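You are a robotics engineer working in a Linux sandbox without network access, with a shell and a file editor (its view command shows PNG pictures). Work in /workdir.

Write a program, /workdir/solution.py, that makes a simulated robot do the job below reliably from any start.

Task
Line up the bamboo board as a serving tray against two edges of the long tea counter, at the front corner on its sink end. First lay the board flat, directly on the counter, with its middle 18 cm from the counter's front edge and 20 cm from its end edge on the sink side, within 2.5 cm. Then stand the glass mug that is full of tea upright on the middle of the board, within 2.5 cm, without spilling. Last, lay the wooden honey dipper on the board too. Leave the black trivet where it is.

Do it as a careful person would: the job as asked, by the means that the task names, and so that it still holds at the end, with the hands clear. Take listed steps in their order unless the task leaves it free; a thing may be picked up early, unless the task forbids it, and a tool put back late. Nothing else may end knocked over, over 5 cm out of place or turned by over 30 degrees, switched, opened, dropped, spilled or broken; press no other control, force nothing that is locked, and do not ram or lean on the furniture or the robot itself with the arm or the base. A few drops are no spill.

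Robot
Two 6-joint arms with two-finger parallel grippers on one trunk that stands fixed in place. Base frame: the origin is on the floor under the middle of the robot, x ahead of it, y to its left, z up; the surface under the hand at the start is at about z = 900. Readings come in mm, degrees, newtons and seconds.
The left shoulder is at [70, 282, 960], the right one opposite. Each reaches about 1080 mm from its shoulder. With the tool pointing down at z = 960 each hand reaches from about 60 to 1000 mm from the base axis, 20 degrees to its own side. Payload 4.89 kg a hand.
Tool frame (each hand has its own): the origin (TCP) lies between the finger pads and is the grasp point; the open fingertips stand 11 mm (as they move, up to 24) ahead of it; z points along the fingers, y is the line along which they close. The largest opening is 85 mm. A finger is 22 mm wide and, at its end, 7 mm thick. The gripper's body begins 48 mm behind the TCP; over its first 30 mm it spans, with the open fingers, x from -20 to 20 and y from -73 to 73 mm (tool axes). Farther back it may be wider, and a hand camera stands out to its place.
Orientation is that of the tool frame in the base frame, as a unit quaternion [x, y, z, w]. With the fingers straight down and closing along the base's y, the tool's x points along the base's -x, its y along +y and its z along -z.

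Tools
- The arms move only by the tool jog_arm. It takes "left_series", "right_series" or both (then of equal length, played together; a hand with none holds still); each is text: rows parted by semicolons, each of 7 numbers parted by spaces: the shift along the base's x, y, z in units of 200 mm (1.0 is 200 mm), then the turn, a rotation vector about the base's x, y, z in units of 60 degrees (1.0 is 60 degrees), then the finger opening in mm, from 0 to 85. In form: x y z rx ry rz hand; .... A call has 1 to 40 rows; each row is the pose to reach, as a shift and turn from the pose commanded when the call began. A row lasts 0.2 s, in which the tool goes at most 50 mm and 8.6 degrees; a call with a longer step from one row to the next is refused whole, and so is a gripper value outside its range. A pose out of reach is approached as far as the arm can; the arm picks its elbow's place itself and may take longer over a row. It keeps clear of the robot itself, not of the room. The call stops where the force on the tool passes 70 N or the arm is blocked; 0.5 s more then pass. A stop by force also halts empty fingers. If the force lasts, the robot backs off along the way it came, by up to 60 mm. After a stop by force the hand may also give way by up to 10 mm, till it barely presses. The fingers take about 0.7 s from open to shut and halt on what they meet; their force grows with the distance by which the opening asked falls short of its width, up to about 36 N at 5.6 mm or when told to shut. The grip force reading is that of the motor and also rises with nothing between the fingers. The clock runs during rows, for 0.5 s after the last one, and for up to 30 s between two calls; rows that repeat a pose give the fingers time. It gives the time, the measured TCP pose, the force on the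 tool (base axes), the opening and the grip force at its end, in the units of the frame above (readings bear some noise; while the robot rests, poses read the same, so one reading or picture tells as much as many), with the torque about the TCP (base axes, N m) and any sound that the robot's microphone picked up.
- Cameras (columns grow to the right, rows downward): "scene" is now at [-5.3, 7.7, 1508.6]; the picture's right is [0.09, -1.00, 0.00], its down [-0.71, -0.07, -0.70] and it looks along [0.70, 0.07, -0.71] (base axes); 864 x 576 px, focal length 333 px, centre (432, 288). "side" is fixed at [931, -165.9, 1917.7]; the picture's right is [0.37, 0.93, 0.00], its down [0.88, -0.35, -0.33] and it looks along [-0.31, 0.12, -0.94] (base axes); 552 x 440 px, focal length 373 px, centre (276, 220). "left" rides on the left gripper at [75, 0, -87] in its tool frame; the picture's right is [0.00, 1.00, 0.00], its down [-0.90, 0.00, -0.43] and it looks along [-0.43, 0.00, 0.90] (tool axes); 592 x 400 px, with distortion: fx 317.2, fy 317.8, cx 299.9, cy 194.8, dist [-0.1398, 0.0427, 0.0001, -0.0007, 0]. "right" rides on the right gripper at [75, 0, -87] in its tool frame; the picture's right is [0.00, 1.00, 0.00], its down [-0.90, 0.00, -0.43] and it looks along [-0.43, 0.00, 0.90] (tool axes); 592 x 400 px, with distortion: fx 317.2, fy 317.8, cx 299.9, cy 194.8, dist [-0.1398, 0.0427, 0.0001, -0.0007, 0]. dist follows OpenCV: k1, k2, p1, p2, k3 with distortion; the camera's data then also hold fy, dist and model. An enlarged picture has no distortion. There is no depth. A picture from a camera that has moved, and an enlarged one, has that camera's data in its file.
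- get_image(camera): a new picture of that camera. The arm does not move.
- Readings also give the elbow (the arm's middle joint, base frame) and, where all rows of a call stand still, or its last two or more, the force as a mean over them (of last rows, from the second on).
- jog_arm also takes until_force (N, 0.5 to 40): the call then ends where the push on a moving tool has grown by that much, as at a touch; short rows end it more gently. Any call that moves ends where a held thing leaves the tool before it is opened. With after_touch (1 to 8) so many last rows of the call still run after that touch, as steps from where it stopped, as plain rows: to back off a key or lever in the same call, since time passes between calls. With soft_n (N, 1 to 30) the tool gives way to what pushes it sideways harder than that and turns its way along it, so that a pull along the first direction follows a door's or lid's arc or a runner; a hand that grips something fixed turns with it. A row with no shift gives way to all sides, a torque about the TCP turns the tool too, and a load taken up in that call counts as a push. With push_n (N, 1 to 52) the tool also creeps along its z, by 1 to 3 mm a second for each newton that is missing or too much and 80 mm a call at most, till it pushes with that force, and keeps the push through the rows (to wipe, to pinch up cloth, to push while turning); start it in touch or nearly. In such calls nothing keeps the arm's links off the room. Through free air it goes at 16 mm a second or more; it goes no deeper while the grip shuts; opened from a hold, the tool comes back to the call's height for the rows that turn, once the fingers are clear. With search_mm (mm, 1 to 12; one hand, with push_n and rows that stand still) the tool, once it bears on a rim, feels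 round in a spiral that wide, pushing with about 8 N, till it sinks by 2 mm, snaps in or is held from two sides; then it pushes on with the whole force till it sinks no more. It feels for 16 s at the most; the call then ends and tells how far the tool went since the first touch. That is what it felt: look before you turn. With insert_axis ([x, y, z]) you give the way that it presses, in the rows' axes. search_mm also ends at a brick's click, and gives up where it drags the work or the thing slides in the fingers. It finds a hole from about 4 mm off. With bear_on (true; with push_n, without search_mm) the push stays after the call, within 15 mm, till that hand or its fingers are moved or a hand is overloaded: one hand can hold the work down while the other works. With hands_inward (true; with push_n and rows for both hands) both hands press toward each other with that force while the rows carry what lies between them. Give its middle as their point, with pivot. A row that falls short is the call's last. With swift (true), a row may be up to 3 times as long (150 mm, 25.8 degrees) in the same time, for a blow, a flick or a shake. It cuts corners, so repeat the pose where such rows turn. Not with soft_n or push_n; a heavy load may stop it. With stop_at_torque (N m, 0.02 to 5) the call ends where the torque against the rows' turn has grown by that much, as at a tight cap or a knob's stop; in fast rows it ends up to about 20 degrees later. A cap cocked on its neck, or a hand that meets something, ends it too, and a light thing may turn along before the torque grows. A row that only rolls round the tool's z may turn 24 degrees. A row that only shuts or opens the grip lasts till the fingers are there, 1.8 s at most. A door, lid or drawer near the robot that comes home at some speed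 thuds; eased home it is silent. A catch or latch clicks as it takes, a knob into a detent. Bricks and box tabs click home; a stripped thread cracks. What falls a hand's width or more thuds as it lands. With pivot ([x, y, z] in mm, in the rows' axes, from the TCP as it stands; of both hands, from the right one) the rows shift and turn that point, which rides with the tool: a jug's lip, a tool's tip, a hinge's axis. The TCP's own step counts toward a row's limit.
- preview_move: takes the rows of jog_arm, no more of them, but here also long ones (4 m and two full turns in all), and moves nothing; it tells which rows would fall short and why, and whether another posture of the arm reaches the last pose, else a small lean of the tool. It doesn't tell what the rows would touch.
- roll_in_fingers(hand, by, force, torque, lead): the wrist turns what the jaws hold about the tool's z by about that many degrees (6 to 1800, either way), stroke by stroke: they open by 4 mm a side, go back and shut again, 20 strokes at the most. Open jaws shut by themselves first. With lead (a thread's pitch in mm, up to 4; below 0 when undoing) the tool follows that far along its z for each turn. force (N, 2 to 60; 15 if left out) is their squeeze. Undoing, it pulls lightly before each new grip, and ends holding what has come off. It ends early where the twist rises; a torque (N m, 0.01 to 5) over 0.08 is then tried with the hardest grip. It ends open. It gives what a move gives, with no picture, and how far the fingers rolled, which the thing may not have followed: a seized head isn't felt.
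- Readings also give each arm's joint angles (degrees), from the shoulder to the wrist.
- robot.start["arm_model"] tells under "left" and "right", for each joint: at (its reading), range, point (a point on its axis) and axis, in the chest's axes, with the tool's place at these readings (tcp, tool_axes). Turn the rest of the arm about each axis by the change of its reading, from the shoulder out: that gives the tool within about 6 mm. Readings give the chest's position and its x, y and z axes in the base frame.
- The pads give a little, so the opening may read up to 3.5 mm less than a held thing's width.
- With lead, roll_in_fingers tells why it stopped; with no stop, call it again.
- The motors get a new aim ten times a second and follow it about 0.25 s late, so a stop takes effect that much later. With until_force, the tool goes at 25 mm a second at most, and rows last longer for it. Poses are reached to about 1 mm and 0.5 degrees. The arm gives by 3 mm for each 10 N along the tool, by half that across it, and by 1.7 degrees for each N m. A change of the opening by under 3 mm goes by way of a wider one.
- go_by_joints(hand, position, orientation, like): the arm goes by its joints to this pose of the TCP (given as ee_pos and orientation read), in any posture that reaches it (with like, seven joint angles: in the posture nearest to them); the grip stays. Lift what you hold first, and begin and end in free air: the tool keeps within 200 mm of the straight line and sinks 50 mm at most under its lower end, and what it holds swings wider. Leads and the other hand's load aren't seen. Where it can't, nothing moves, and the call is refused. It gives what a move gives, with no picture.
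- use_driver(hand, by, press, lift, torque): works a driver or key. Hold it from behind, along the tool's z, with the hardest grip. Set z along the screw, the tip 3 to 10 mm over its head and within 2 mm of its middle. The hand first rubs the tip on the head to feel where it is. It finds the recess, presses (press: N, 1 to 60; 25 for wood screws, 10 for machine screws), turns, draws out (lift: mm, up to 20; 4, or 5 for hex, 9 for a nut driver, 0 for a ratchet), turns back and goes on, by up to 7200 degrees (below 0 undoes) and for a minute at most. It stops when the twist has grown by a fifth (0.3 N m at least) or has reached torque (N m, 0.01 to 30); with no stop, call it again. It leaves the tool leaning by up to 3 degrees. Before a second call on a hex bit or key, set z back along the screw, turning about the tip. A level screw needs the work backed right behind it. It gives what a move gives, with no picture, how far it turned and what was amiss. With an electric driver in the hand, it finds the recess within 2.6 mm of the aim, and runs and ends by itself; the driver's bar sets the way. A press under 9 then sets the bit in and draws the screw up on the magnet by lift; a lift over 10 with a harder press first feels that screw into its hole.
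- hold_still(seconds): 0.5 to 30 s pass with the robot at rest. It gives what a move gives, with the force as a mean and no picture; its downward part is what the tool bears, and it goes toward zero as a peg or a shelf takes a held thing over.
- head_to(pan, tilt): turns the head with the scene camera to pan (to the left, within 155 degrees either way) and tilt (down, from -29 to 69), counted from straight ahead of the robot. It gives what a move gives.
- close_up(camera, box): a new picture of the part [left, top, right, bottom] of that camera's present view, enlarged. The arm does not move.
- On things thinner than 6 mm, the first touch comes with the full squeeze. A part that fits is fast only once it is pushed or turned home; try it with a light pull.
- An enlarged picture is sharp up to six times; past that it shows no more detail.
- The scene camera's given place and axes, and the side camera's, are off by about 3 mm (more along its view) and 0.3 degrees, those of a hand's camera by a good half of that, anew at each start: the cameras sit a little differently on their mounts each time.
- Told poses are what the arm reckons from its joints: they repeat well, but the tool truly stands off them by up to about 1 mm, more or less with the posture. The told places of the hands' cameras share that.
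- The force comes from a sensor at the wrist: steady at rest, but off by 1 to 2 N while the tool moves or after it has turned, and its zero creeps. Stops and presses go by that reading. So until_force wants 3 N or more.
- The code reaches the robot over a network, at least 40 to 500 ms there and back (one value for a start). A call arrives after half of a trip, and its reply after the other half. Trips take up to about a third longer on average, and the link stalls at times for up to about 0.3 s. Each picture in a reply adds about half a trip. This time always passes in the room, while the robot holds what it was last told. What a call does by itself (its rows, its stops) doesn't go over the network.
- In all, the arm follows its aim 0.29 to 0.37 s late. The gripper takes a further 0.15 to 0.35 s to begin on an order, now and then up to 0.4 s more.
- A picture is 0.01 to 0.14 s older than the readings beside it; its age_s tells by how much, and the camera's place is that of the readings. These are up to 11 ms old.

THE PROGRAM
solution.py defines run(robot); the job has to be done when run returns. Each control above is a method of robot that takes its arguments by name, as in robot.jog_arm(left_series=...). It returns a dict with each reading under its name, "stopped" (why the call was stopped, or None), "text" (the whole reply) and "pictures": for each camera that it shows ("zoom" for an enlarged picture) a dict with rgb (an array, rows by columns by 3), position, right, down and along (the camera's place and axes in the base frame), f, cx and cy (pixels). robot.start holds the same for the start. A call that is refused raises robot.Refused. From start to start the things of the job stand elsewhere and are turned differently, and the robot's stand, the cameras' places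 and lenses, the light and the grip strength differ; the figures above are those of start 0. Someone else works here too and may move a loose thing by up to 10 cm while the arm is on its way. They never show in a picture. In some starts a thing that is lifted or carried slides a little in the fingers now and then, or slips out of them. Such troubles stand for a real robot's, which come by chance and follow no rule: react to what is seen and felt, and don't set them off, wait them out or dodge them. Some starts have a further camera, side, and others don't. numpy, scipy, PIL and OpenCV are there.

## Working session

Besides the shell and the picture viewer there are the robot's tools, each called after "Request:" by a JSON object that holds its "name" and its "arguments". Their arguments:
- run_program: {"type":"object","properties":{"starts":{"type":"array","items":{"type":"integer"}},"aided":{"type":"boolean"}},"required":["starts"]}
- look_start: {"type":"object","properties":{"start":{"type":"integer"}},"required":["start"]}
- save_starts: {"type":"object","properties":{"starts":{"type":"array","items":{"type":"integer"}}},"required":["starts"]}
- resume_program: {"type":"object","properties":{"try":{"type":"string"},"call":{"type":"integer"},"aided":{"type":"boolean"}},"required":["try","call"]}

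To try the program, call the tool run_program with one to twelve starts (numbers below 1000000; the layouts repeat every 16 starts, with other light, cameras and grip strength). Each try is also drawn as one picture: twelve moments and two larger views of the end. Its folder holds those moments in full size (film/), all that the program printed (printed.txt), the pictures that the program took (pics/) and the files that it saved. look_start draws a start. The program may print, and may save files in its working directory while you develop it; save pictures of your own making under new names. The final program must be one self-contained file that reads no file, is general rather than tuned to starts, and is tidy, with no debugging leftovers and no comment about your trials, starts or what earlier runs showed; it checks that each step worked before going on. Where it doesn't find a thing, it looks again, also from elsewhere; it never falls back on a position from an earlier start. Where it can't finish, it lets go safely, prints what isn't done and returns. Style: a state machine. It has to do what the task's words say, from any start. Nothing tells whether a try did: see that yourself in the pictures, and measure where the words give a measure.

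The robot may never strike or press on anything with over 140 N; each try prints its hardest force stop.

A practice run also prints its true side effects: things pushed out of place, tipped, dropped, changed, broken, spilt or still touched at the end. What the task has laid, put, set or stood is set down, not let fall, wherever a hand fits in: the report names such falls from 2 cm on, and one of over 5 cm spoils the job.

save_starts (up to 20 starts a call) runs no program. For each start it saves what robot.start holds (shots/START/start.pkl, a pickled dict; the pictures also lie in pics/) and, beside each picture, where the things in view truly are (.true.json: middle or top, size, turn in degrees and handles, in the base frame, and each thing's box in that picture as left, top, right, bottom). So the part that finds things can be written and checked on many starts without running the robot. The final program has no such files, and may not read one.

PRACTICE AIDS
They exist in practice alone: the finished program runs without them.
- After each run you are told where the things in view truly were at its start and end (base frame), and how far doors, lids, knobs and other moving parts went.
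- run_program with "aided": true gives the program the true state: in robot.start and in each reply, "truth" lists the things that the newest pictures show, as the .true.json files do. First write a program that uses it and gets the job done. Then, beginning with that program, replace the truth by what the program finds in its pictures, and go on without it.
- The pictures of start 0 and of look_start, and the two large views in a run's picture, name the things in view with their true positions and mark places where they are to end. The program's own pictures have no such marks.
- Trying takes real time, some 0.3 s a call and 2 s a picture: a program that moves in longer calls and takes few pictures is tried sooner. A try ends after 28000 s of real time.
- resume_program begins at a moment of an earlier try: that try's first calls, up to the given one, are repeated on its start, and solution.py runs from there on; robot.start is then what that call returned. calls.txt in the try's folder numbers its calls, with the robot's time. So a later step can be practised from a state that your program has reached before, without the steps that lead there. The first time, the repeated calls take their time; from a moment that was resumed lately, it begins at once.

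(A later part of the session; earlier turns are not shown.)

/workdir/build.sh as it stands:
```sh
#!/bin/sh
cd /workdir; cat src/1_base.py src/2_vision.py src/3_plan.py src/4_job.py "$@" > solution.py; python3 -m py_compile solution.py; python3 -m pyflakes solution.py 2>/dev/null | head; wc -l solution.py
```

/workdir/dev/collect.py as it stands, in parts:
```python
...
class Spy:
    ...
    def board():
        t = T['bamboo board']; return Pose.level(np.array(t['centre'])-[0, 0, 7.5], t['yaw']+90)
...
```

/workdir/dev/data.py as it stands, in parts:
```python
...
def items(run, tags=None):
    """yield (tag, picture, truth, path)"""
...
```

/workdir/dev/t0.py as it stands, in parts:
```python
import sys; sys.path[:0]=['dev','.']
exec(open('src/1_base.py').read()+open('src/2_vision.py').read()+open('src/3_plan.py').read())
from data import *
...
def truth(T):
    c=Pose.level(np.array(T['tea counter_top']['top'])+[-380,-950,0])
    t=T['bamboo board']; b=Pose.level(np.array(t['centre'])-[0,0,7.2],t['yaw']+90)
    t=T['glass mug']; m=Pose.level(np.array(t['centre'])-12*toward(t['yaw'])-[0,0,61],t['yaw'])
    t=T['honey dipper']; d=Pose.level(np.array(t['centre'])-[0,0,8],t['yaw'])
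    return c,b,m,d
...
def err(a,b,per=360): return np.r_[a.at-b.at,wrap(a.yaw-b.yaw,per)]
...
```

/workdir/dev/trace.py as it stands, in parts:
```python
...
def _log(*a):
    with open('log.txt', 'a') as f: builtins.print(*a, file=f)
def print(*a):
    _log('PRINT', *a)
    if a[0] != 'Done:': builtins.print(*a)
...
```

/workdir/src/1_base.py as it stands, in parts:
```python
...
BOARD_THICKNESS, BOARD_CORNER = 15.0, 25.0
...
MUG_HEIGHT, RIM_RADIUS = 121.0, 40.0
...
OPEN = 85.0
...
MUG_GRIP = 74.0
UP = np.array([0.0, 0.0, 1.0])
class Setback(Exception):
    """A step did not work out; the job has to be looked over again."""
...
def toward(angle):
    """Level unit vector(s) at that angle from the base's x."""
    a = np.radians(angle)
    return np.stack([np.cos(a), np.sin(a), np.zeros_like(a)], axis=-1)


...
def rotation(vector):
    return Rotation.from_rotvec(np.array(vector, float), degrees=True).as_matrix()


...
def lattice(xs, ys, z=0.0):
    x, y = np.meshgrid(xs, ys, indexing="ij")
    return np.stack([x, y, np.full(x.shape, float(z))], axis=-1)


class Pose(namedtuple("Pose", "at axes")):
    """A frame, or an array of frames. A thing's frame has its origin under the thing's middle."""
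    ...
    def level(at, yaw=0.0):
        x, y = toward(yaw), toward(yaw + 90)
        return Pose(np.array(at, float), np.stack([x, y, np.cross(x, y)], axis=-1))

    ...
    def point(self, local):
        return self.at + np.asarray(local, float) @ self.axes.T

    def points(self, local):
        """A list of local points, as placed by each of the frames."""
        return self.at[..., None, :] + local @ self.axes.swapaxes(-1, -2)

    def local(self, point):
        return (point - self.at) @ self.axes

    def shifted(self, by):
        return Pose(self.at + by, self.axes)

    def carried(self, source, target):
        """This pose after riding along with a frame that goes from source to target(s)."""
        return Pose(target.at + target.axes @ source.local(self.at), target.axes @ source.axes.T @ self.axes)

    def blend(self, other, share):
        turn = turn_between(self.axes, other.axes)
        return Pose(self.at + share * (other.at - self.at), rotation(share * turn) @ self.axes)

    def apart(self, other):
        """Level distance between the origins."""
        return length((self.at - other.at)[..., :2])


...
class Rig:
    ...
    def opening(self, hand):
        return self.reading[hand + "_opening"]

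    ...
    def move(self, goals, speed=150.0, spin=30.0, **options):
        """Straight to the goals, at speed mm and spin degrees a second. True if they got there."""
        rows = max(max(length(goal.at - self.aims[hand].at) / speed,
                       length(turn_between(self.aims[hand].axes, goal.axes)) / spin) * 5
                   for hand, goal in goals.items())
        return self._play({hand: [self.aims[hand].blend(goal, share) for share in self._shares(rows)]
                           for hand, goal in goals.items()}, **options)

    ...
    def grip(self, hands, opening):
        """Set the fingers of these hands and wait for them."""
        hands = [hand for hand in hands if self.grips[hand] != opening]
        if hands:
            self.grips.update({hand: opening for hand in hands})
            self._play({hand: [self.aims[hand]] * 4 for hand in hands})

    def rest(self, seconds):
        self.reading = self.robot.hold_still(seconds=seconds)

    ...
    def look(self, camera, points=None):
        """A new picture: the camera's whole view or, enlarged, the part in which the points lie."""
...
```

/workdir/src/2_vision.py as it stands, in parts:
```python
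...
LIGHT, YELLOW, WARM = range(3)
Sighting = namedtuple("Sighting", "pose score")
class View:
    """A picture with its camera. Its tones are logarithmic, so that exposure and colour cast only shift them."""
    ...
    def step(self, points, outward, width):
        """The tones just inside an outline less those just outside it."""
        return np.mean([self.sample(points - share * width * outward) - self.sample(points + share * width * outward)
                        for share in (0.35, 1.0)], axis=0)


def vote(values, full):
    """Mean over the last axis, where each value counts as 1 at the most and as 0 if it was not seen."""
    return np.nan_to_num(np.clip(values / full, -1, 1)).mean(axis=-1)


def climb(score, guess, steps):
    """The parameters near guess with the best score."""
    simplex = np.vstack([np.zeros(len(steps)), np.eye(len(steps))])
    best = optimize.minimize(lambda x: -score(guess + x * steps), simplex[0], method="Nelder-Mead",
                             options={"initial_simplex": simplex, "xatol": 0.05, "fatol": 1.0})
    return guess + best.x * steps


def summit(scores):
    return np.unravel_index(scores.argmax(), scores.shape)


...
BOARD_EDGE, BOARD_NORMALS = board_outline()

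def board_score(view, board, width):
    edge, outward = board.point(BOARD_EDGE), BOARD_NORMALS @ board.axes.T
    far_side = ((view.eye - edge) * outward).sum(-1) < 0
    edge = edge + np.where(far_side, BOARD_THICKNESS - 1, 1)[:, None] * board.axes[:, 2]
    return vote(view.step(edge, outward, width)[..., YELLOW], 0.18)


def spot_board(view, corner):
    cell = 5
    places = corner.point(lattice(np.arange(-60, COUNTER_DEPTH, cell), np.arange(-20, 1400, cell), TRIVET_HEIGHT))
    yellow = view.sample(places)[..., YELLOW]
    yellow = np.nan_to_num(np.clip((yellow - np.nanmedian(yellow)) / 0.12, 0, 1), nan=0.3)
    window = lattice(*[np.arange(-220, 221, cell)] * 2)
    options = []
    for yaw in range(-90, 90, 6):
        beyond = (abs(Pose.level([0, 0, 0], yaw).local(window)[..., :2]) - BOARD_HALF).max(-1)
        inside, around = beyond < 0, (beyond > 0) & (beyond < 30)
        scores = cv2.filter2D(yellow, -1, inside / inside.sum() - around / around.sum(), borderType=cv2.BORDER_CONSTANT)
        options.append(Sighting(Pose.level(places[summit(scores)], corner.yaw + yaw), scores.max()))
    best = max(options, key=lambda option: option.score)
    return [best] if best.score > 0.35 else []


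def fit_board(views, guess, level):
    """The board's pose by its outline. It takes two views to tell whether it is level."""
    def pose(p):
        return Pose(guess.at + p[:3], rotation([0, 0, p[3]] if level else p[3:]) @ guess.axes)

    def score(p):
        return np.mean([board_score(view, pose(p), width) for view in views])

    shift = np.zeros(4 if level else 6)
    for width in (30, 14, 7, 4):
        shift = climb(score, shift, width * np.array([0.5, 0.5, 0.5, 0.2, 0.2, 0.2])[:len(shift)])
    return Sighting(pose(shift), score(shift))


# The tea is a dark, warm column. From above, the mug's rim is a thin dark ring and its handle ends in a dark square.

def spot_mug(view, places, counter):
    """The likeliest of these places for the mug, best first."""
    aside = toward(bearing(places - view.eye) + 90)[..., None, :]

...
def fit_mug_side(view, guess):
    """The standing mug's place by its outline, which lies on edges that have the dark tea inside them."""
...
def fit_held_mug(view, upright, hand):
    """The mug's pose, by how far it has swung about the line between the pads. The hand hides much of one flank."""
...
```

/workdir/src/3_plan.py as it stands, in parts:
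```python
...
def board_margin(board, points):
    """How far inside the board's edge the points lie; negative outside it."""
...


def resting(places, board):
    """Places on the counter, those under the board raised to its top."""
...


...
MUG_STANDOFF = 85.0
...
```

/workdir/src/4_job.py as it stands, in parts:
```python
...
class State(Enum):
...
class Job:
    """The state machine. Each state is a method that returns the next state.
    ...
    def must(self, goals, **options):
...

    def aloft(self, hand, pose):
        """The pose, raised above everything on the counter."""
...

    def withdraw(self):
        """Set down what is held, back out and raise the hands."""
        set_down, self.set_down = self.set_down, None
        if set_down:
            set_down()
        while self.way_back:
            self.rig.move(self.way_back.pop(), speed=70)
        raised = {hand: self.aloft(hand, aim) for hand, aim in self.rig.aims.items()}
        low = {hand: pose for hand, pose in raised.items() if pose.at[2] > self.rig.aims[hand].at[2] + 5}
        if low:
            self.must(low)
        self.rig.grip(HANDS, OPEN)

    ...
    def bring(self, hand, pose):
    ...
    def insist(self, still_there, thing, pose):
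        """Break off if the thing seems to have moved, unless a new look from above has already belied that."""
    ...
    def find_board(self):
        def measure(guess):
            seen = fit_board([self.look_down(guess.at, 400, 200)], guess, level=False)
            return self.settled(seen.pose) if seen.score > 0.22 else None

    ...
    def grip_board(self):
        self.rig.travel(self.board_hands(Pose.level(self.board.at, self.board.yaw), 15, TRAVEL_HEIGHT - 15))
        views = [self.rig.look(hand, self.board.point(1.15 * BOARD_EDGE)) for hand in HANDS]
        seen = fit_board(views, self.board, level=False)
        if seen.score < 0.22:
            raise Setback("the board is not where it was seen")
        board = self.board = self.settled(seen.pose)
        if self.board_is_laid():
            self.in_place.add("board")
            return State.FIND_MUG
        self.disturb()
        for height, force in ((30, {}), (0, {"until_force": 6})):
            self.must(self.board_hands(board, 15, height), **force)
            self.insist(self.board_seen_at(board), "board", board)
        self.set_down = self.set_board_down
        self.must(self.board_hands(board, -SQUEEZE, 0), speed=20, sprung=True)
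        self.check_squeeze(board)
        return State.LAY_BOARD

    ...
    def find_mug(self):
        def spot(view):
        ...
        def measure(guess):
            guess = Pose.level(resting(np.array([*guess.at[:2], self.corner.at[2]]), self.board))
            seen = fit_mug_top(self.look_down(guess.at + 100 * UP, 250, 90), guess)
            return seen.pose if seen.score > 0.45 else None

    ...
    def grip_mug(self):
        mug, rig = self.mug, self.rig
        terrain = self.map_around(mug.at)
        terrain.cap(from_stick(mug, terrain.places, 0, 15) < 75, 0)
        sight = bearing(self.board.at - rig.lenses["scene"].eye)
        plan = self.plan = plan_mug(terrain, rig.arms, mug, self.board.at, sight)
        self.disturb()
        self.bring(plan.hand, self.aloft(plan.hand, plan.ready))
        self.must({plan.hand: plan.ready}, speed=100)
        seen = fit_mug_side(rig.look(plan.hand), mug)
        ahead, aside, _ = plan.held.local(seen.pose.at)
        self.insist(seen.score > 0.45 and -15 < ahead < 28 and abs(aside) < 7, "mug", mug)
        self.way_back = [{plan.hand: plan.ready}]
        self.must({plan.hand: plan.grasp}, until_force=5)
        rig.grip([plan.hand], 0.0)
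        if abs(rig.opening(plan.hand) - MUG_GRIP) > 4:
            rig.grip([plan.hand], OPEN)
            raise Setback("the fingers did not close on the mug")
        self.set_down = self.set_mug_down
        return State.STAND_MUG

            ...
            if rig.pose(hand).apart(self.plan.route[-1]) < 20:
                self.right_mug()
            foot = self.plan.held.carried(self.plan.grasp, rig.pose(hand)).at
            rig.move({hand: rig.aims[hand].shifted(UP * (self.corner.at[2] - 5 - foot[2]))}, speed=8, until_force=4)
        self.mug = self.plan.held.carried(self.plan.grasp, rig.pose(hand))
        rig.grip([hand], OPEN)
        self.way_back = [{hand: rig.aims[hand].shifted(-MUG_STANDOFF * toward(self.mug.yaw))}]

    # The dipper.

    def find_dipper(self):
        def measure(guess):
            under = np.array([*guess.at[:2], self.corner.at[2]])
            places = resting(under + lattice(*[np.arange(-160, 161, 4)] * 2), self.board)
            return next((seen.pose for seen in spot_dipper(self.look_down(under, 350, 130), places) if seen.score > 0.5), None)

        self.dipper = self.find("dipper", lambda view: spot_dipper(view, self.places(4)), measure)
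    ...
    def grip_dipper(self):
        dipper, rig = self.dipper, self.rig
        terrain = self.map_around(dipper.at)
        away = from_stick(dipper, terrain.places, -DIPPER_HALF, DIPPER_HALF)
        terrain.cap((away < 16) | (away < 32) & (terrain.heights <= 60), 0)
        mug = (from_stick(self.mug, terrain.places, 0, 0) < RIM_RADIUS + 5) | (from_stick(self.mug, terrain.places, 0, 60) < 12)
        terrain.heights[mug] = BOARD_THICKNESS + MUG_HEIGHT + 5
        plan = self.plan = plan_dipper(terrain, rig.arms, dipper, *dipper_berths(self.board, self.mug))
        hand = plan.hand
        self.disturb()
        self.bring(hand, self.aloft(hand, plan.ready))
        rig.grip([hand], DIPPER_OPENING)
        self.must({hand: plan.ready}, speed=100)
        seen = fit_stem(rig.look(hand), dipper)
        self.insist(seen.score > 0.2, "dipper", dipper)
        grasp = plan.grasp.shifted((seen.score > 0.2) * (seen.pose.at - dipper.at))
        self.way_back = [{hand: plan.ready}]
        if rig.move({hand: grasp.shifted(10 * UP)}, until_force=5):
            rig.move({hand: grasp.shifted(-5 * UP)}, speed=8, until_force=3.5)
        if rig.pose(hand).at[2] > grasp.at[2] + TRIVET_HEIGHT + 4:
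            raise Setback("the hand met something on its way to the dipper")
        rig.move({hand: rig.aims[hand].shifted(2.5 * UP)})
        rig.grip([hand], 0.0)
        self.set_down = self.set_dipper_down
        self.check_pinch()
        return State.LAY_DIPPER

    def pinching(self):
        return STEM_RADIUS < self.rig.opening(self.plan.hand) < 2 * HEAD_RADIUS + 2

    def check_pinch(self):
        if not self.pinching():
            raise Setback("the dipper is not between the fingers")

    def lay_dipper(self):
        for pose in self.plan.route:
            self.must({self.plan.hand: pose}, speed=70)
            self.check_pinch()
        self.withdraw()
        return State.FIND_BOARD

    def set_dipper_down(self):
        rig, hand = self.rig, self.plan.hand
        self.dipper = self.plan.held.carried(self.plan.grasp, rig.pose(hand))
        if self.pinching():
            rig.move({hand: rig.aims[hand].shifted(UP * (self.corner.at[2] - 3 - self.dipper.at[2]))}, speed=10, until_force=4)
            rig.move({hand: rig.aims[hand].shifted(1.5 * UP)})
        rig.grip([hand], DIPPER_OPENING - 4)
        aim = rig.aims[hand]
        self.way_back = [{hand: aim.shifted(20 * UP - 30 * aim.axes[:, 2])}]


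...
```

```bash
cd /workdir; python3 - <<'E'
import re
s=open('src/2_vision.py').read()
old=s[s.index('def board_score('):s.index('def spot_board(')]
new='''def board_score(views, boards, width):
    """How well the outline fits, for each of the poses. It takes both a side and an end to pin the board down."""
    edge, outward = boards.points(BOARD_EDGE), BOARD_NORMALS @ boards.axes.T
    at_end = abs(BOARD_NORMALS[:, 0]) > 0.7
    sides = ends = 0.0
    for view in views:
        far_side = ((view.eye - edge) * outward).sum(-1, keepdims=True) < 0
        steps = view.step(edge + np.where(far_side, BOARD_THICKNESS - 1, 1) * boards.axes[:, 2], outward, width)
        sides += vote(steps[..., ~at_end, YELLOW], 0.18)
        ends += vote(steps[..., at_end, YELLOW], 0.18)
    return np.sqrt(np.maximum(sides, 0) * np.maximum(ends, 0)) / len(views)


'''
s=s.replace(old,new)
old=s[s.index('def fit_board('):s.index('# The tea is a dark')]
new='''def fit_board(views, guess, level):
    """The board's pose by its outline. It takes two views to tell whether it is level."""
    places = guess.at + lattice(*[np.arange(-110, 111, 10)] * 2)
    turns = [rotation(UP * turn) @ guess.axes for turn in range(-15, 16, 5)]
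    turn, *place = summit(np.array([board_score(views, Pose(places, axes), 16) for axes in turns]))

    def pose(p):
        return Pose(places[tuple(place)] + p[:3], rotation([0, 0, p[3]] if level else p[3:]) @ turns[turn])

    def score(p):
        return board_score(views, pose(p), width)

    shift = np.zeros(4 if level else 6)
    for width in (16, 8, 4):
        shift = climb(score, shift, width * np.array([0.5, 0.5, 0.5, 0.2, 0.2, 0.2])[:len(shift)])
    return Sighting(pose(shift), score(shift))


'''
s=s.replace(old,new)
open('src/2_vision.py','w').write(s)
E
cat > dev/t9.py <<'E'
exec(open('dev/t0.py').read())
from multiprocessing import Pool
cv2.setNumThreads(1)
def work(r):
    rng=np.random.default_rng(len(r)+int(r[-2:])); out=[]
    L=list(items(r,['find_board','grip_board'])); i=0
    while i<len(L):
        t,p,T,png=L[i]; v=View(p); scene=v.eye[2]>1450 and v.eye[0]<100; i+=1
        if scene and t=='find_board': continue
        vs=[v]
        if t=='grip_board' and not scene: vs.append(View(L[i][1])); i+=1
        c,b,m,d=truth(T)
        for k in range(3):
            g=Pose.level(b.at+[*rng.uniform(-70,70,2)*(k>0),(k==2)*(18 if b.at[2]<910 else -18)],b.yaw+rng.uniform(-12,12)*(k>0))
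            t0=time.time(); s=fit_board(vs,g,scene)
            out.append((r[-4:],'scene' if scene else len(vs),k,err(s.pose,b,180),s.pose.tilt,s.score,time.time()-t0))
        g=Pose.level(b.at+toward(rng.uniform(0,360))*230,b.yaw); s=fit_board(vs,g,scene)
        out.append((r[-4:],'scene' if scene else len(vs),9,err(s.pose,b,180),s.pose.tilt,s.score,0))
    return out
R=sum(Pool(os.cpu_count()).map(work,sorted(glob.glob('runs/012_*')+glob.glob('runs/010_*'))),[])
for kind in ('scene',1,2):
  for k in (0,1,2,9):
    Q=[q for q in R if q[1]==kind and q[2]==k]; E=np.array([q[3] for q in Q]); S=np.array([q[5] for q in Q])
    print(kind,k,len(Q),'maxerr',abs(E).max(0),'tilt %.1f'%max(q[4] for q in Q),'score',np.percentile(S,[0,10,50,90,100]),'t %.2f'%np.mean([q[6] for q in Q]))
E
nproc; time python3 dev/t9.py 2>&1 | tail -20
```

```text
2
scene 0 30 maxerr [12.23  5.24 11.07  0.45] tilt 0.0 score [0.56 0.59 0.61 0.69 0.7 ] t 0.28
scene 1 30 maxerr [12.14  5.26 10.5   0.45] tilt 0.0 score [0.56 0.59 0.62 0.69 0.7 ] t 0.28
scene 2 30 maxerr [12.13  6.06 12.    0.44] tilt 0.0 score [0.56 0.59 0.61 0.69 0.7 ] t 0.30
scene 9 30 maxerr [304.2  280.91  40.99  17.74] tilt 0.0 score [0.01 0.02 0.05 0.08 0.12] t 0.00
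1 0 44 maxerr [3.06 3.9  5.82 0.65] tilt 1.4 score [0.62 0.75 0.8  0.84 0.97] t 0.33
1 1 44 maxerr [2.95 3.46 6.02 0.71] tilt 1.8 score [0.63 0.75 0.8  0.84 0.97] t 0.32
1 2 44 maxerr [3.08 3.27 5.87 0.66] tilt 1.7 score [0.63 0.75 0.8  0.84 0.97] t 0.35
1 9 44 maxerr [275.85 330.65  15.66  17.31] tilt 22.9 score [0.01 0.05 0.07 0.17 0.18] t 0.00
2 0 16 maxerr [3.63 1.59 3.03 0.99] tilt 0.7 score [0.41 0.43 0.53 0.56 0.58] t 0.59
2 1 16 maxerr [2.98 1.59 3.07 1.04] tilt 0.7 score [0.42 0.43 0.53 0.56 0.58] t 0.58
2 2 16 maxerr [3.52 1.64 2.95 1.  ] tilt 0.8 score [0.41 0.43 0.53 0.56 0.58] t 0.57
2 9 16 maxerr [236.93 150.61  13.69  19.09] tilt 12.2 score [0.02 0.04 0.05 0.07 0.08] t 0.00
real	1m10.617s
user	2m13.952s
sys	0m0.522s
```

```bash
cd /workdir; for r in runs/012_* runs/010_*; do awk -v r=$r '/^[A-Z_]+ call/{s=$1} /^      T /{ if (!((s=="LAY_BOARD" && $3=="bamboo")||(s=="STAND_MUG" && $3=="glass")||(s=="LAY_DIPPER" && $3=="honey"))) print substr(r,10),s,$0}' $r/log.txt; done | cut -c1-150; for r in runs/012_start17 runs/012_start1001 runs/012_start2002; do sed -n '/^GRIP_DIPPER/,/^FIND_BOARD/p' $r/log.txt | cut -c1-120; done
```

```text
start1001 GRIP_DIPPER       T 69 honey dipper [911.0, 4.0, 908.0] 130.0 6
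start17 GRIP_DIPPER       T 103 honey dipper [802.0, 114.0, 908.0] 3.0 13
start21 GRIP_MUG       T 66 glass mug [610.0, -161.0, 976.0] 119.0 0
start21 GRIP_DIPPER       T 91 honey dipper [875.0, 99.0, 909.0] -155.0 7
start3003 GRIP_MUG       T 41 glass mug [853.0, -156.0, 961.0] -1.0 0
start3003 GRIP_DIPPER       T 66 honey dipper [877.0, 88.0, 908.0] 108.0 12
start46 GRIP_MUG       T 41 glass mug [910.0, -276.0, 961.0] 152.0 0
start46 GRIP_DIPPER       T 66 honey dipper [811.0, -43.0, 908.0] -157.0 16
start5005 GRIP_MUG       T 41 glass mug [886.0, -318.0, 961.0] 169.0 0
start32 GRIP_DIPPER       T 69 honey dipper [959.0, 103.0, 909.0] 15.0 22
GRIP_DIPPER call 92 t 208.5
   plan_dipper cost 87 left lean 10 held [804.1 114.4 899.4] y3.4 t0.0
      m 98 l [776.3 112.6 984.7] op 29.9 f [1.5 3.9 3.9] 
   fit_stem [804.1 114.4 899.4] y3.4 t0.0 s1.00
      m 100 l [784.4 112.5 935.7] op 29.9 f [0.6 0.2 0.1] 
      m 101 l [785.  112.5 925.3] op 29.9 f [-0.1 -0.2  1.1] STOP stopped in row 11 (left hand): the force on the tool c
      m 102 l [784.8 112.7 927.4] op 29.9 f [-0.5  0.1  0.4] 
      m 103 l [784.8 112.7 927.5] op 9.2 f [-0.4  0.1  0.3] 
      T 103 honey dipper [802.0, 114.0, 908.0] 3.0 13
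LAY_DIPPER call 103 t 233.4
      m 104 l [784.7 113.5 954.8] op 9.2 f [-0.3  0.3 -0.1] 
      T 104 honey dipper [802.0, 115.0, 936.0] 3.0 13
      m 105 l [729.9 -21.  954.6] op 9.2 f [-0.1 -2.5 -2.7] 
      T 105 honey dipper [741.0, -34.0, 936.0] -51.0 13
      m 106 l [ 685.3 -167.5  954.7] op 9.2 f [-0.1 -5.  -5.1] 
      T 106 honey dipper [681.0, -184.0, 936.0] -106.0 13
      m 107 l [ 685.2 -167.8  942.1] op 9.2 f [ 0.1 -0.8  0.8] STOP stopped in row 11 (left hand): the force on the tool
      T 107 honey dipper [681.0, -184.0, 923.0] -106.0 13
      m 108 l [ 685.  -167.6  943.2] op 9.2 f [-0.4 -0.3  0.2] 
      m 109 l [ 685.  -167.6  943.2] op 25.8 f [-0.3 -0.3  0. ] 
      m 110 l [ 686.5 -162.6  992.7] op 25.8 f [ 0.1  0.  -0.2] 
FIND_BOARD call 112 t 254.6
GRIP_DIPPER call 57 t 136.1
   plan_dipper cost 87 left lean 20 held [913.    7.5 899.9] y130.2 t0.0
      m 64 l [907.8  12.9 982.7] op 29.5 f [0.5 0.4 1.1] 
   fit_stem [910.3   5.2 899.9] y130.2 t0.0 s0.95
      m 66 l [915.8  -2.7 936. ] op 29.5 f [-0.3  0.1  0.1] 
      m 67 l [916.2  -2.7 926.2] op 29.5 f [ 0.5 -0.1  1. ] STOP stopped in row 11 (left hand): the force on the tool ch
      m 68 l [916.1  -2.6 928.2] op 29.5 f [ 0.5  0.  -0.5] 
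      m 69 l [916.1  -2.6 928.2] op 9.2 f [ 0.4 -0.1 -0.6] 
      T 69 honey dipper [911.0, 4.0, 908.0] 130.0 6
LAY_DIPPER call 69 t 164.8
      m 70 l [919.4   0.8 956.4] op 9.2 f [ 0.2  0.  -0.8] 
      T 70 honey dipper [914.0, 7.0, 936.0] 130.0 6
      m 71 l [834.5 -90.9 955.9] op 9.2 f [ 0.2 -0.3 -1. ] 
      T 71 honey dipper [832.0, -83.0, 936.0] 109.0 6
      m 72 l [ 748.5 -181.3  956.1] op 9.2 f [ 0.5 -0.9 -0.9] 
      T 72 honey dipper [749.0, -172.0, 937.0] 90.0 5
      m 73 l [ 748.8 -181.5  941.8] op 9.2 f [ 0.  -0.3  1.7] STOP stopped in row 11 (left hand): the force on the tool 
      T 73 honey dipper [749.0, -172.0, 924.0] 90.0 6
      m 74 l [ 748.8 -181.6  942.7] op 9.2 f [-0.2  0.   0.3] 
      m 75 l [ 748.8 -181.6  942.8] op 26.0 f [-0.1  0.   0.3] 
      T 75 honey dipper [749.0, -173.0, 923.0] 90.0 6
      m 76 l [ 748.8 -171.   991.5] op 26.0 f [-0.1 -0.2 -0.3] 
FIND_BOARD call 78 t 185.5
GRIP_DIPPER call 76 t 178.7
   plan_dipper cost 65 left lean 10 held [677.2  40.2 899.4] y-0.9 t0.0
      m 83 l [649.1  40.4 984. ] op 29.6 f [ 1.  -1.5 -2. ] 
   fit_stem [677.2  37.7 899.4] y-0.9 t0.0 s1.00
      m 85 l [657.9  38.3 934.9] op 29.6 f [ 0.1 -1.   0.5] 
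      m 86 l [657.7  38.5 925.1] op 29.6 f [-0.7  0.6  0.7] STOP stopped in row 10 (left hand): the force on the tool ch
      m 87 l [657.9  38.4 927.5] op 29.6 f [-0.4  0.5 -0.5] 
      m 88 l [658.   38.4 927.5] op 9.4 f [-0.5  0.8 -0.9] 
LAY_DIPPER call 88 t 208.2
      m 89 l [657.8  40.3 955. ] op 9.4 f [-0.4  0.2 -0.9] 
      T 89 honey dipper [675.0, 40.0, 936.0] -1.0 5
      m 90 l [663.  -52.7 955. ] op 9.4 f [-0.1  1.8  0.8] 
      T 90 honey dipper [673.0, -67.0, 936.0] -53.0 5
      m 91 l [ 677.1 -157.4  954.9] op 9.4 f [0.1 2.3 2. ] 
      T 91 honey dipper [672.0, -175.0, 936.0] -105.0 5
      m 92 l [ 677.3 -157.1  941.8] op 9.4 f [-0.3  0.1  0.7] STOP stopped in row 11 (left hand): the force on the tool 
      T 92 honey dipper [672.0, -175.0, 923.0] -105.0 5
      m 93 l [ 677.2 -157.5  943.1] op 9.4 f [-0.5  0.2 -0.2] 
      m 94 l [ 677.2 -157.4  943.1] op 26.1 f [-0.3  0.1  0. ] 
      m 95 l [ 678.4 -152.3  992.9] op 26.1 f [ 0.2 -0.2 -0.1] 
FIND_BOARD call 97 t 228.2
```

```bash
cd /workdir; python3 - <<'E'
s=open('src/4_job.py').read()
def rep(a,b):
    global s
    assert s.count(a)==1,(s.count(a),a)
    s=s.replace(a,b)
rep("if seen.score > 0.22 else None","if seen.score > 0.35 else None")
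rep("if seen.score < 0.22:","if seen.score < 0.25:")
old=s[s.index("        self.bring(plan.hand, self.aloft(plan.hand, plan.ready))"):s.index("    # The dipper.")]
new='''        hand = plan.hand
        self.bring(hand, self.aloft(hand, plan.ready))
        fit_mug_side(rig.look(hand), mug)
        self.must({hand: plan.ready}, speed=100)
        self.insist(self.mug_seen_at(mug), "mug", mug)
        self.way_back = [{hand: plan.ready}]
        self.must({hand: plan.grasp}, until_force=5)
        rig.grip([hand], 0.0)
        if abs(rig.opening(hand) - MUG_GRIP) > 4:
            rig.grip([hand], OPEN)
            raise Setback("the fingers did not close on the mug")
        self.set_down = self.set_mug_down
        return State.STAND_MUG

    def mug_seen_at(self, mug):
        """Whether the hand that is to grip the mug sees it there."""
        seen = fit_mug_side(self.rig.look(self.plan.hand), mug)
        ahead, aside, _ = self.plan.held.local(seen.pose.at)
        return seen.score > 0.45 and -15 < ahead < 28 and abs(aside) < 7

    def holding_mug(self):
        return self.rig.opening(self.plan.hand) > MUG_GRIP - 12

    def stand_mug(self):
        rig, hand = self.rig, self.plan.hand
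        lifted, *onward = self.plan.route
        width = rig.opening(hand)
        self.must({hand: lifted}, speed=30)
        for _ in range(8):
            if not self.holding_mug():
                raise Setback("the mug slipped out of the fingers")
            if not onward:
                self.withdraw()
                return State.FIND_MUG
            if rig.opening(hand) > width + 1.2:
                # The glass widens upward, so it has sunk. It can be let go anywhere but on the board's edge.
                foot = self.carried().at
                if not -RIM_RADIUS < board_margin(self.board, foot) < RIM_RADIUS / 2:
                    raise Setback("the mug sank in the fingers")
                rise = UP * (foot[2] - self.board.at[2] - BOARD_THICKNESS)
                onward = [pose.shifted(rise) for pose in onward]
                self.must({hand: rig.aims[hand].shifted(rise)}, speed=20)
                width = rig.opening(hand)
            if rig.move({hand: onward[0]}, speed=25, spin=12, until_force=3.5):
                onward.pop(0)
            else:
                rig.rest(1.0)
        raise Setback("the mug is held up on its way")

    def right_mug(self):
        """Undo any swing of the mug between the pads, so that it will stand flat where it was to stand."""
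        rig, hand = self.rig, self.plan.hand
        upright, first = self.carried(), rig.pose(hand)
        for _ in range(3):
            view = rig.look("scene", upright.point(list(product((-75, 75), (-75, 75), (-25, 130)))))
            pose = rig.pose(hand)
            seen = fit_held_mug(view, upright.shifted(pose.at - first.at), pose)
            if seen.score < 0.35 or seen.pose.tilt < 2.4:
                break
            rig.move({hand: rig.aims[hand].carried(seen.pose, upright.shifted(3 * UP))}, speed=15, spin=5)

    def set_mug_down(self):
        rig, hand = self.rig, self.plan.hand
        if self.holding_mug():
            if rig.pose(hand).apart(self.plan.route[-1]) < 20:
                self.right_mug()
            self.touch_down()
            by_rim = rig.opening(hand) > 2 * RIM_RADIUS - 2.5
            rig.grip([hand], OPEN)
            if not by_rim:
                self.way_back = [{hand: rig.aims[hand].shifted(-MUG_STANDOFF * toward(self.carried().yaw))}]
        self.mug = self.carried()

'''
s=s.replace(old,new)
rep('''        if set_down:
            set_down()
''','''        if set_down:
            self.way_back = []
            set_down()
''')
rep('''    def withdraw(self):''','''    def carried(self):
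        """Where the thing in the hand is, if it has not shifted in the fingers."""
        return self.plan.held.carried(self.plan.grasp, self.rig.pose(self.plan.hand))

    def touch_down(self):
        """Lower the hand until it bears on something. A touch that comes early has to be felt twice."""
        hand = self.plan.hand
        for _ in range(2):
            depth = self.carried().at[2] - self.corner.at[2] + 8
            self.rig.move({hand: self.rig.aims[hand].shifted(-depth * UP)}, speed=8, until_force=4)
            foot = self.carried().at
            if foot[2] < self.surface(foot)[2] + 6:
                break

    def surface(self, point):
        """The place under the point, on the counter or on the board."""
        return resting(np.array([*point[:2], self.corner.at[2]]), self.board)

    def withdraw(self):''')
rep("guess = Pose.level(resting(np.array([*guess.at[:2], self.corner.at[2]]), self.board))","guess = Pose.level(self.surface(guess.at))")
rep('''            rig.move({hand: grasp.shifted(-5 * UP)}, speed=8, until_force=3.5)
''','''            self.touch_down()
''')
rep('''        self.dipper = self.plan.held.carried(self.plan.grasp, rig.pose(hand))
        if self.pinching():
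            rig.move({hand: rig.aims[hand].shifted(UP * (self.corner.at[2] - 3 - self.dipper.at[2]))}, speed=10, until_force=4)
''','''        self.dipper = self.carried()
        if self.pinching():
            self.touch_down()
''')
open('src/4_job.py','w').write(s)
E
cat > dev/inject.py <<'E'


# development only: faults are injected according to a hash of the start
_run0 = run
def run(robot):
    rng = np.random.default_rng(int(abs(robot.start['pictures']['scene']['rgb'].astype(int).sum())))
    done = set()
    def once(k):
        new = k not in done; done.add(k); return new
    def fake(thing, state):
        f = getattr(Job, state)
        def g(self):
            if once(thing):
                d = toward(rng.uniform(0, 360)) * rng.uniform(40, 100); p = getattr(self, thing)
                _log('PRINT INJECT belief', thing, d); setattr(self, thing, Pose.level(p.at + d, p.yaw + rng.uniform(-15, 15)))
            return f(self)
        setattr(Job, state, g)
    if 'move' in MODES:
        fake('board', 'grip_board'); fake('dipper', 'grip_dipper')
    if 'movemug' in MODES:
        fake('mug', 'grip_mug')
    if 'drop' in MODES:
        f = Job.lay_dipper
        def g(self):
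            if once('drop'):
                r = self.plan.route; h = self.plan.hand
                path = [r[0].blend(r[1], t) for t in np.linspace(0, 1, 40)] + [r[1].blend(r[2], t) for t in np.linspace(0, 1, 40)]
                want = rng.uniform(-55, 20)
                k = next((i for i, p in enumerate(path) if board_margin(self.board, self.plan.held.carried(self.plan.grasp, p).at) > want), 0)
                for p in [r[0]] + [r[1]] * (k >= 40) + [path[k]]: self.must({h: p}, speed=70)
                _log('PRINT INJECT drop', round(want)); self.rig.grip([h], 16); self.rig.grip([h], 0); self.check_pinch()
            return f(self)
        Job.lay_dipper = g
    if 'blind' in MODES:
        f2 = Job.leads
        Job.leads = lambda self, last, spot: f2(self, last, lambda v: spot(v) if 'dist' in v.camera else [])
    _run0(robot)
E
echo "MODES=['drop','move']" > dev/modes.py; ./build.sh dev/trace.py dev/modes.py dev/inject.py
```

```text
1393 solution.py
```

Request:
{"name": "run_program", "arguments": {"starts": [21,2002,17,48,51,54,55,60], "aided": true}}

```text
start 21: the program ran to its end; ended at 320 s after 136 calls; force stops 0; side effects: none; picture: runs/013_start21/film.png
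truly, at the start (base frame, mm): bamboo board middle [610.0, 300.0, 925.0], turned -90.0 degrees; tea counter top [830.0, 600.0, 900.0], turned -90.0 degrees; glass mug middle [926.0, -181.0, 961.0], turned 46.0 degrees; bamboo board top [610.0, 300.0, 933.0], turned -93.0 degrees; honey dipper middle [875.0, 99.0, 908.0], turned -154.0 degrees
truly, at the end (base frame, mm): bamboo board middle [628.0, -154.0, 907.0], turned -91.0 degrees; tea counter top [830.0, 600.0, 900.0], turned -90.0 degrees; glass mug middle [626.0, -147.0, 976.0], turned 93.0 degrees; bamboo board top [628.0, -154.0, 915.0], turned -94.0 degrees; honey dipper middle [723.0, -133.0, 923.0], turned -106.0 degrees; tea strainer middle [550.0, 800.0, 924.0], turned -90.0 degrees; trivet middle [610.0, 300.0, 909.0], turned -90.0 degrees
truly, parts that move: tea cupboard drawer slides from 0 (shut) to 475 (open) mm: 0 at the start, 0 to 0 on the way, 0 at the end; top drawer unit drawer slides from 0 (shut) to 475 (open) mm: 0 at the start, 0 to 0 on the way, 0 at the end; second drawer unit drawer slides from 0 (shut) to 475 (open) mm: 0 at the start, 0 to 0 on the way, 0 at the end; dial turns from 0 (shut) to 355 (open) degrees: 0 at the start, 0 to 0 on the way, 0 at the end
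GRIP_DIPPER: the dipper is not where it was seen
LAY_DIPPER: the dipper is not between the fingers

start 2002: the program ran to its end; ended at 318 s after 139 calls; force stops 0; side effects: none; picture: runs/013_start2002/film.png
truly, at the start (base frame, mm): bamboo board middle [560.0, 250.0, 925.0], turned -90.0 degrees; tea counter top [780.0, 550.0, 900.0], turned -90.0 degrees; glass mug middle [905.0, -317.0, 961.0], turned 131.0 degrees; bamboo board top [560.0, 250.0, 933.0], turned -93.0 degrees; honey dipper middle [675.0, 38.0, 908.0], turned -2.0 degrees; gold jar lid middle [841.0, 205.0, 992.0], turned -102.0 degrees; honey jar middle [841.0, 205.0, 948.0], turned -102.0 degrees
truly, at the end (base frame, mm): bamboo board middle [582.0, -198.0, 907.0], turned -90.0 degrees; tea counter top [780.0, 550.0, 900.0], turned -90.0 degrees; glass mug middle [576.0, -200.0, 976.0], turned -137.0 degrees; bamboo board top [582.0, -198.0, 915.0], turned -93.0 degrees; honey dipper middle [676.0, -174.0, 923.0], turned -105.0 degrees; tea strainer middle [500.0, 750.0, 924.0], turned -90.0 degrees
truly, parts that move: tea cupboard drawer slides from 0 (shut) to 475 (open) mm: 0 at the start, 0 to 0 on the way, 0 at the end; top drawer unit drawer slides from 0 (shut) to 475 (open) mm: 0 at the start, 0 to 0 on the way, 0 at the end; second drawer unit drawer slides from 0 (shut) to 475 (open) mm: 0 at the start, 0 to 0 on the way, 0 at the end; dial turns from 0 (shut) to 355 (open) degrees: 0 at the start, 0 to 0 on the way, 0 at the end; tap spout turns from 0 (shut) to 60 (open) degrees: 0 at the start, 0 to 0 on the way, 0 at the end
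GRIP_DIPPER: the dipper is not where it was seen
LAY_DIPPER: the dipper is not between the fingers

start 17: the program ran to its end; ended at 291 s after 129 calls; force stops 0; side effects: none; picture: runs/013_start17/film.png
truly, at the start (base frame, mm): bamboo board middle [560.0, 250.0, 925.0], turned -90.0 degrees; tea counter top [780.0, 550.0, 900.0], turned -90.0 degrees; glass mug middle [847.0, -268.0, 961.0], turned 87.0 degrees; bamboo board top [560.0, 250.0, 933.0], turned -93.0 degrees; honey dipper middle [801.0, 117.0, 908.0], turned 3.0 degrees; gold jar lid middle [835.0, 205.0, 992.0], turned -102.0 degrees; honey jar middle [835.0, 205.0, 948.0], turned -102.0 degrees; top drawer unit drawer middle [641.0, 550.0, 779.0], slid to 0.0 (shut 0.0, open 475.0); tea strainer middle [500.0, 750.0, 924.0], turned -90.0 degrees; dried flower middle [894.0, 654.0, 921.0], turned -90.0 degrees
truly, at the end (base frame, mm): bamboo board middle [583.0, -209.0, 907.0], turned -90.0 degrees; tea counter top [780.0, 550.0, 900.0], turned -90.0 degrees; glass mug middle [584.0, -203.0, 976.0], turned 109.0 degrees; bamboo board top [583.0, -209.0, 915.0], turned -93.0 degrees; honey dipper middle [680.0, -187.0, 923.0], turned -104.0 degrees; tea strainer middle [500.0, 750.0, 924.0], turned -90.0 degrees
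truly, parts that move: top drawer unit drawer slides from 0 (shut) to 475 (open) mm: 0 at the start, 0 to 0 on the way, 0 at the end; tea cupboard drawer slides from 0 (shut) to 475 (open) mm: 0 at the start, 0 to 0 on the way, 0 at the end; second drawer unit drawer slides from 0 (shut) to 475 (open) mm: 0 at the start, 0 to 0 on the way, 0 at the end; dial turns from 0 (shut) to 355 (open) degrees: 0 at the start, 0 to 0 on the way, 0 at the end; tap spout turns from 0 (shut) to 60 (open) degrees: 0 at the start, 0 to 0 on the way, 0 at the end
GRIP_DIPPER: there is no clear way to move the dipper
LAY_DIPPER: the dipper is not between the fingers

start 48: the program ran to its end; ended at 399 s after 158 calls; force stops 0; side effects: none; picture: runs/013_start48/film.png
truly, at the start (base frame, mm): bamboo board middle [610.0, 250.0, 925.0], turned -90.0 degrees; tea counter top [830.0, 550.0, 900.0], turned -90.0 degrees; glass mug middle [936.0, -178.0, 961.0], turned 50.0 degrees; bamboo board top [610.0, 250.0, 933.0], turned -93.0 degrees; honey dipper middle [959.0, 87.0, 908.0], turned -8.0 degrees
truly, at the end (base frame, mm): bamboo board middle [633.0, -211.0, 907.0], turned -89.0 degrees; tea counter top [830.0, 550.0, 900.0], turned -90.0 degrees; glass mug middle [632.0, -205.0, 976.0], turned 100.0 degrees; bamboo board top [633.0, -211.0, 915.0], turned -92.0 degrees; honey dipper middle [526.0, -183.0, 923.0], turned 89.0 degrees; tea strainer middle [550.0, 750.0, 924.0], turned -90.0 degrees
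truly, parts that move: tea cupboard drawer slides from 0 (shut) to 475 (open) mm: 0 at the start, 0 to 0 on the way, 0 at the end; top drawer unit drawer slides from 0 (shut) to 475 (open) mm: 0 at the start, 0 to 0 on the way, 0 at the end; second drawer unit drawer slides from 0 (shut) to 475 (open) mm: 0 at the start, 0 to 0 on the way, 0 at the end; dial turns from 0 (shut) to 355 (open) degrees: 0 at the start, 0 to 0 on the way, 0 at the end
GRIP_DIPPER: the dipper is not where it was seen
LAY_DIPPER: the dipper is not between the fingers
LAY_DIPPER: stopped in row 4 (left hand): the held thing left the tool; the commanded pose is now the measured one

start 51: the program ran to its end; ended at 317 s after 142 calls; force stops 0; side effects: none; picture: runs/013_start51/film.png
truly, at the start (base frame, mm): bamboo board middle [560.0, 250.0, 925.0], turned -90.0 degrees; tea counter top [780.0, 550.0, 900.0], turned -90.0 degrees; glass mug middle [856.0, -82.0, 961.0], turned 170.0 degrees; bamboo board top [560.0, 250.0, 933.0], turned -93.0 degrees; honey dipper middle [902.0, 189.0, 908.0], turned -84.0 degrees; tea cupboard drawer middle [642.0, -75.0, 779.0], slid to 0.0 (shut 0.0, open 475.0); gold jar lid middle [870.0, 366.0, 992.0], turned -102.0 degrees
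truly, at the end (base frame, mm): bamboo board middle [581.0, -201.0, 907.0], turned -90.0 degrees; tea counter top [780.0, 550.0, 900.0], turned -90.0 degrees; glass mug middle [574.0, -206.0, 976.0], turned -136.0 degrees; bamboo board top [581.0, -201.0, 915.0], turned -93.0 degrees; honey dipper middle [672.0, -183.0, 923.0], turned -106.0 degrees; tea strainer middle [500.0, 750.0, 924.0], turned -90.0 degrees
truly, parts that move: tea cupboard drawer slides from 0 (shut) to 475 (open) mm: 0 at the start, 0 to 0 on the way, 0 at the end; top drawer unit drawer slides from 0 (shut) to 475 (open) mm: 0 at the start, 0 to 0 on the way, 0 at the end; second drawer unit drawer slides from 0 (shut) to 475 (open) mm: 0 at the start, 0 to 0 on the way, 0 at the end; dial turns from 0 (shut) to 355 (open) degrees: 0 at the start, 0 to 0 on the way, 0 at the end
GRIP_BOARD: the board is not where it was seen
GRIP_DIPPER: the dipper is not where it was seen
LAY_DIPPER: the dipper is not between the fingers

start 54: the program ran to its end; ended at 312 s after 132 calls; force stops 0; side effects: none; picture: runs/013_start54/film.png
truly, at the start (base frame, mm): bamboo board middle [560.0, 250.0, 925.0], turned -90.0 degrees; tea counter top [780.0, 550.0, 900.0], turned -90.0 degrees; glass mug middle [854.0, -104.0, 961.0], turned -94.0 degrees; bamboo board top [560.0, 250.0, 933.0], turned -93.0 degrees; honey dipper middle [769.0, 95.0, 908.0], turned 81.0 degrees; gold jar lid middle [870.0, 250.0, 992.0], turned -102.0 degrees
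truly, at the end (base frame, mm): bamboo board middle [581.0, -200.0, 907.0], turned -91.0 degrees; tea counter top [780.0, 550.0, 900.0], turned -90.0 degrees; glass mug middle [579.0, -206.0, 976.0], turned -101.0 degrees; bamboo board top [581.0, -200.0, 915.0], turned -94.0 degrees; honey dipper middle [675.0, -185.0, 923.0], turned 74.0 degrees; tea strainer middle [500.0, 750.0, 924.0], turned -90.0 degrees
truly, parts that move: tea cupboard drawer slides from 0 (shut) to 475 (open) mm: 0 at the start, 0 to 0 on the way, 0 at the end; top drawer unit drawer slides from 0 (shut) to 475 (open) mm: 0 at the start, 0 to 0 on the way, 0 at the end; second drawer unit drawer slides from 0 (shut) to 475 (open) mm: 0 at the start, 0 to 0 on the way, 0 at the end; dial turns from 0 (shut) to 355 (open) degrees: 0 at the start, 0 to 0 on the way, 0 at the end
GRIP_DIPPER: the dipper is not where it was seen
LAY_DIPPER: the dipper is not between the fingers

start 55: the program ran to its end; ended at 338 s after 144 calls; force stops 0; side effects: none; picture: runs/013_start55/film.png
truly, at the start (base frame, mm): bamboo board middle [610.0, 300.0, 925.0], turned -90.0 degrees; tea counter top [830.0, 600.0, 900.0], turned -90.0 degrees; glass mug middle [993.0, -257.0, 961.0], turned -84.0 degrees; bamboo board top [610.0, 300.0, 933.0], turned -93.0 degrees; honey dipper middle [890.0, 186.0, 908.0], turned -83.0 degrees
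truly, at the end (base frame, mm): bamboo board middle [631.0, -152.0, 907.0], turned -90.0 degrees; tea counter top [830.0, 600.0, 900.0], turned -90.0 degrees; glass mug middle [636.0, -150.0, 976.0], turned 18.0 degrees; bamboo board top [631.0, -152.0, 915.0], turned -93.0 degrees; honey dipper middle [534.0, -130.0, 923.0], turned -76.0 degrees; tea strainer middle [550.0, 800.0, 924.0], turned -90.0 degrees; trivet middle [610.0, 300.0, 909.0], turned -90.0 degrees
truly, parts that move: tea cupboard drawer slides from 0 (shut) to 475 (open) mm: 0 at the start, 0 to 0 on the way, 0 at the end; top drawer unit drawer slides from 0 (shut) to 475 (open) mm: 0 at the start, 0 to 0 on the way, 0 at the end; second drawer unit drawer slides from 0 (shut) to 475 (open) mm: 0 at the start, 0 to 0 on the way, 0 at the end; dial turns from 0 (shut) to 355 (open) degrees: 0 at the start, 0 to 0 on the way, 0 at the end; tap spout turns from 0 (shut) to 60 (open) degrees: 0 at the start, 0 to 0 on the way, 0 at the end
GRIP_BOARD: an arm was held up on its way
GRIP_DIPPER: the dipper is not where it was seen
LAY_DIPPER: the dipper is not between the fingers

start 60: the program ran to its end; ended at 334 s after 135 calls; force stops 0; side effects: none; picture: runs/013_start60/film.png
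truly, at the start (base frame, mm): bamboo board middle [610.0, 250.0, 925.0], turned -90.0 degrees; tea counter top [830.0, 550.0, 900.0], turned -90.0 degrees; glass mug middle [866.0, -137.0, 961.0], turned 84.0 degrees; bamboo board top [610.0, 250.0, 933.0], turned -93.0 degrees; honey dipper middle [974.0, 227.0, 908.0], turned 40.0 degrees
truly, at the end (base frame, mm): bamboo board middle [635.0, -199.0, 907.0], turned -90.0 degrees; tea counter top [830.0, 550.0, 900.0], turned -90.0 degrees; glass mug middle [634.0, -192.0, 976.0], turned 110.0 degrees; bamboo board top [635.0, -199.0, 915.0], turned -93.0 degrees; honey dipper middle [743.0, -175.0, 923.0], turned -89.0 degrees; tea strainer middle [550.0, 750.0, 924.0], turned -90.0 degrees
truly, parts that move: tea cupboard drawer slides from 0 (shut) to 475 (open) mm: 0 at the start, 0 to 0 on the way, 0 at the end; top drawer unit drawer slides from 0 (shut) to 475 (open) mm: 0 at the start, 0 to 0 on the way, 0 at the end; second drawer unit drawer slides from 0 (shut) to 475 (open) mm: 0 at the start, 0 to 0 on the way, 0 at the end; dial turns from 0 (shut) to 355 (open) degrees: 0 at the start, 0 to 0 on the way, 0 at the end
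GRIP_DIPPER: the dipper is not where it was seen
LAY_DIPPER: the dipper is not between the fingers
```

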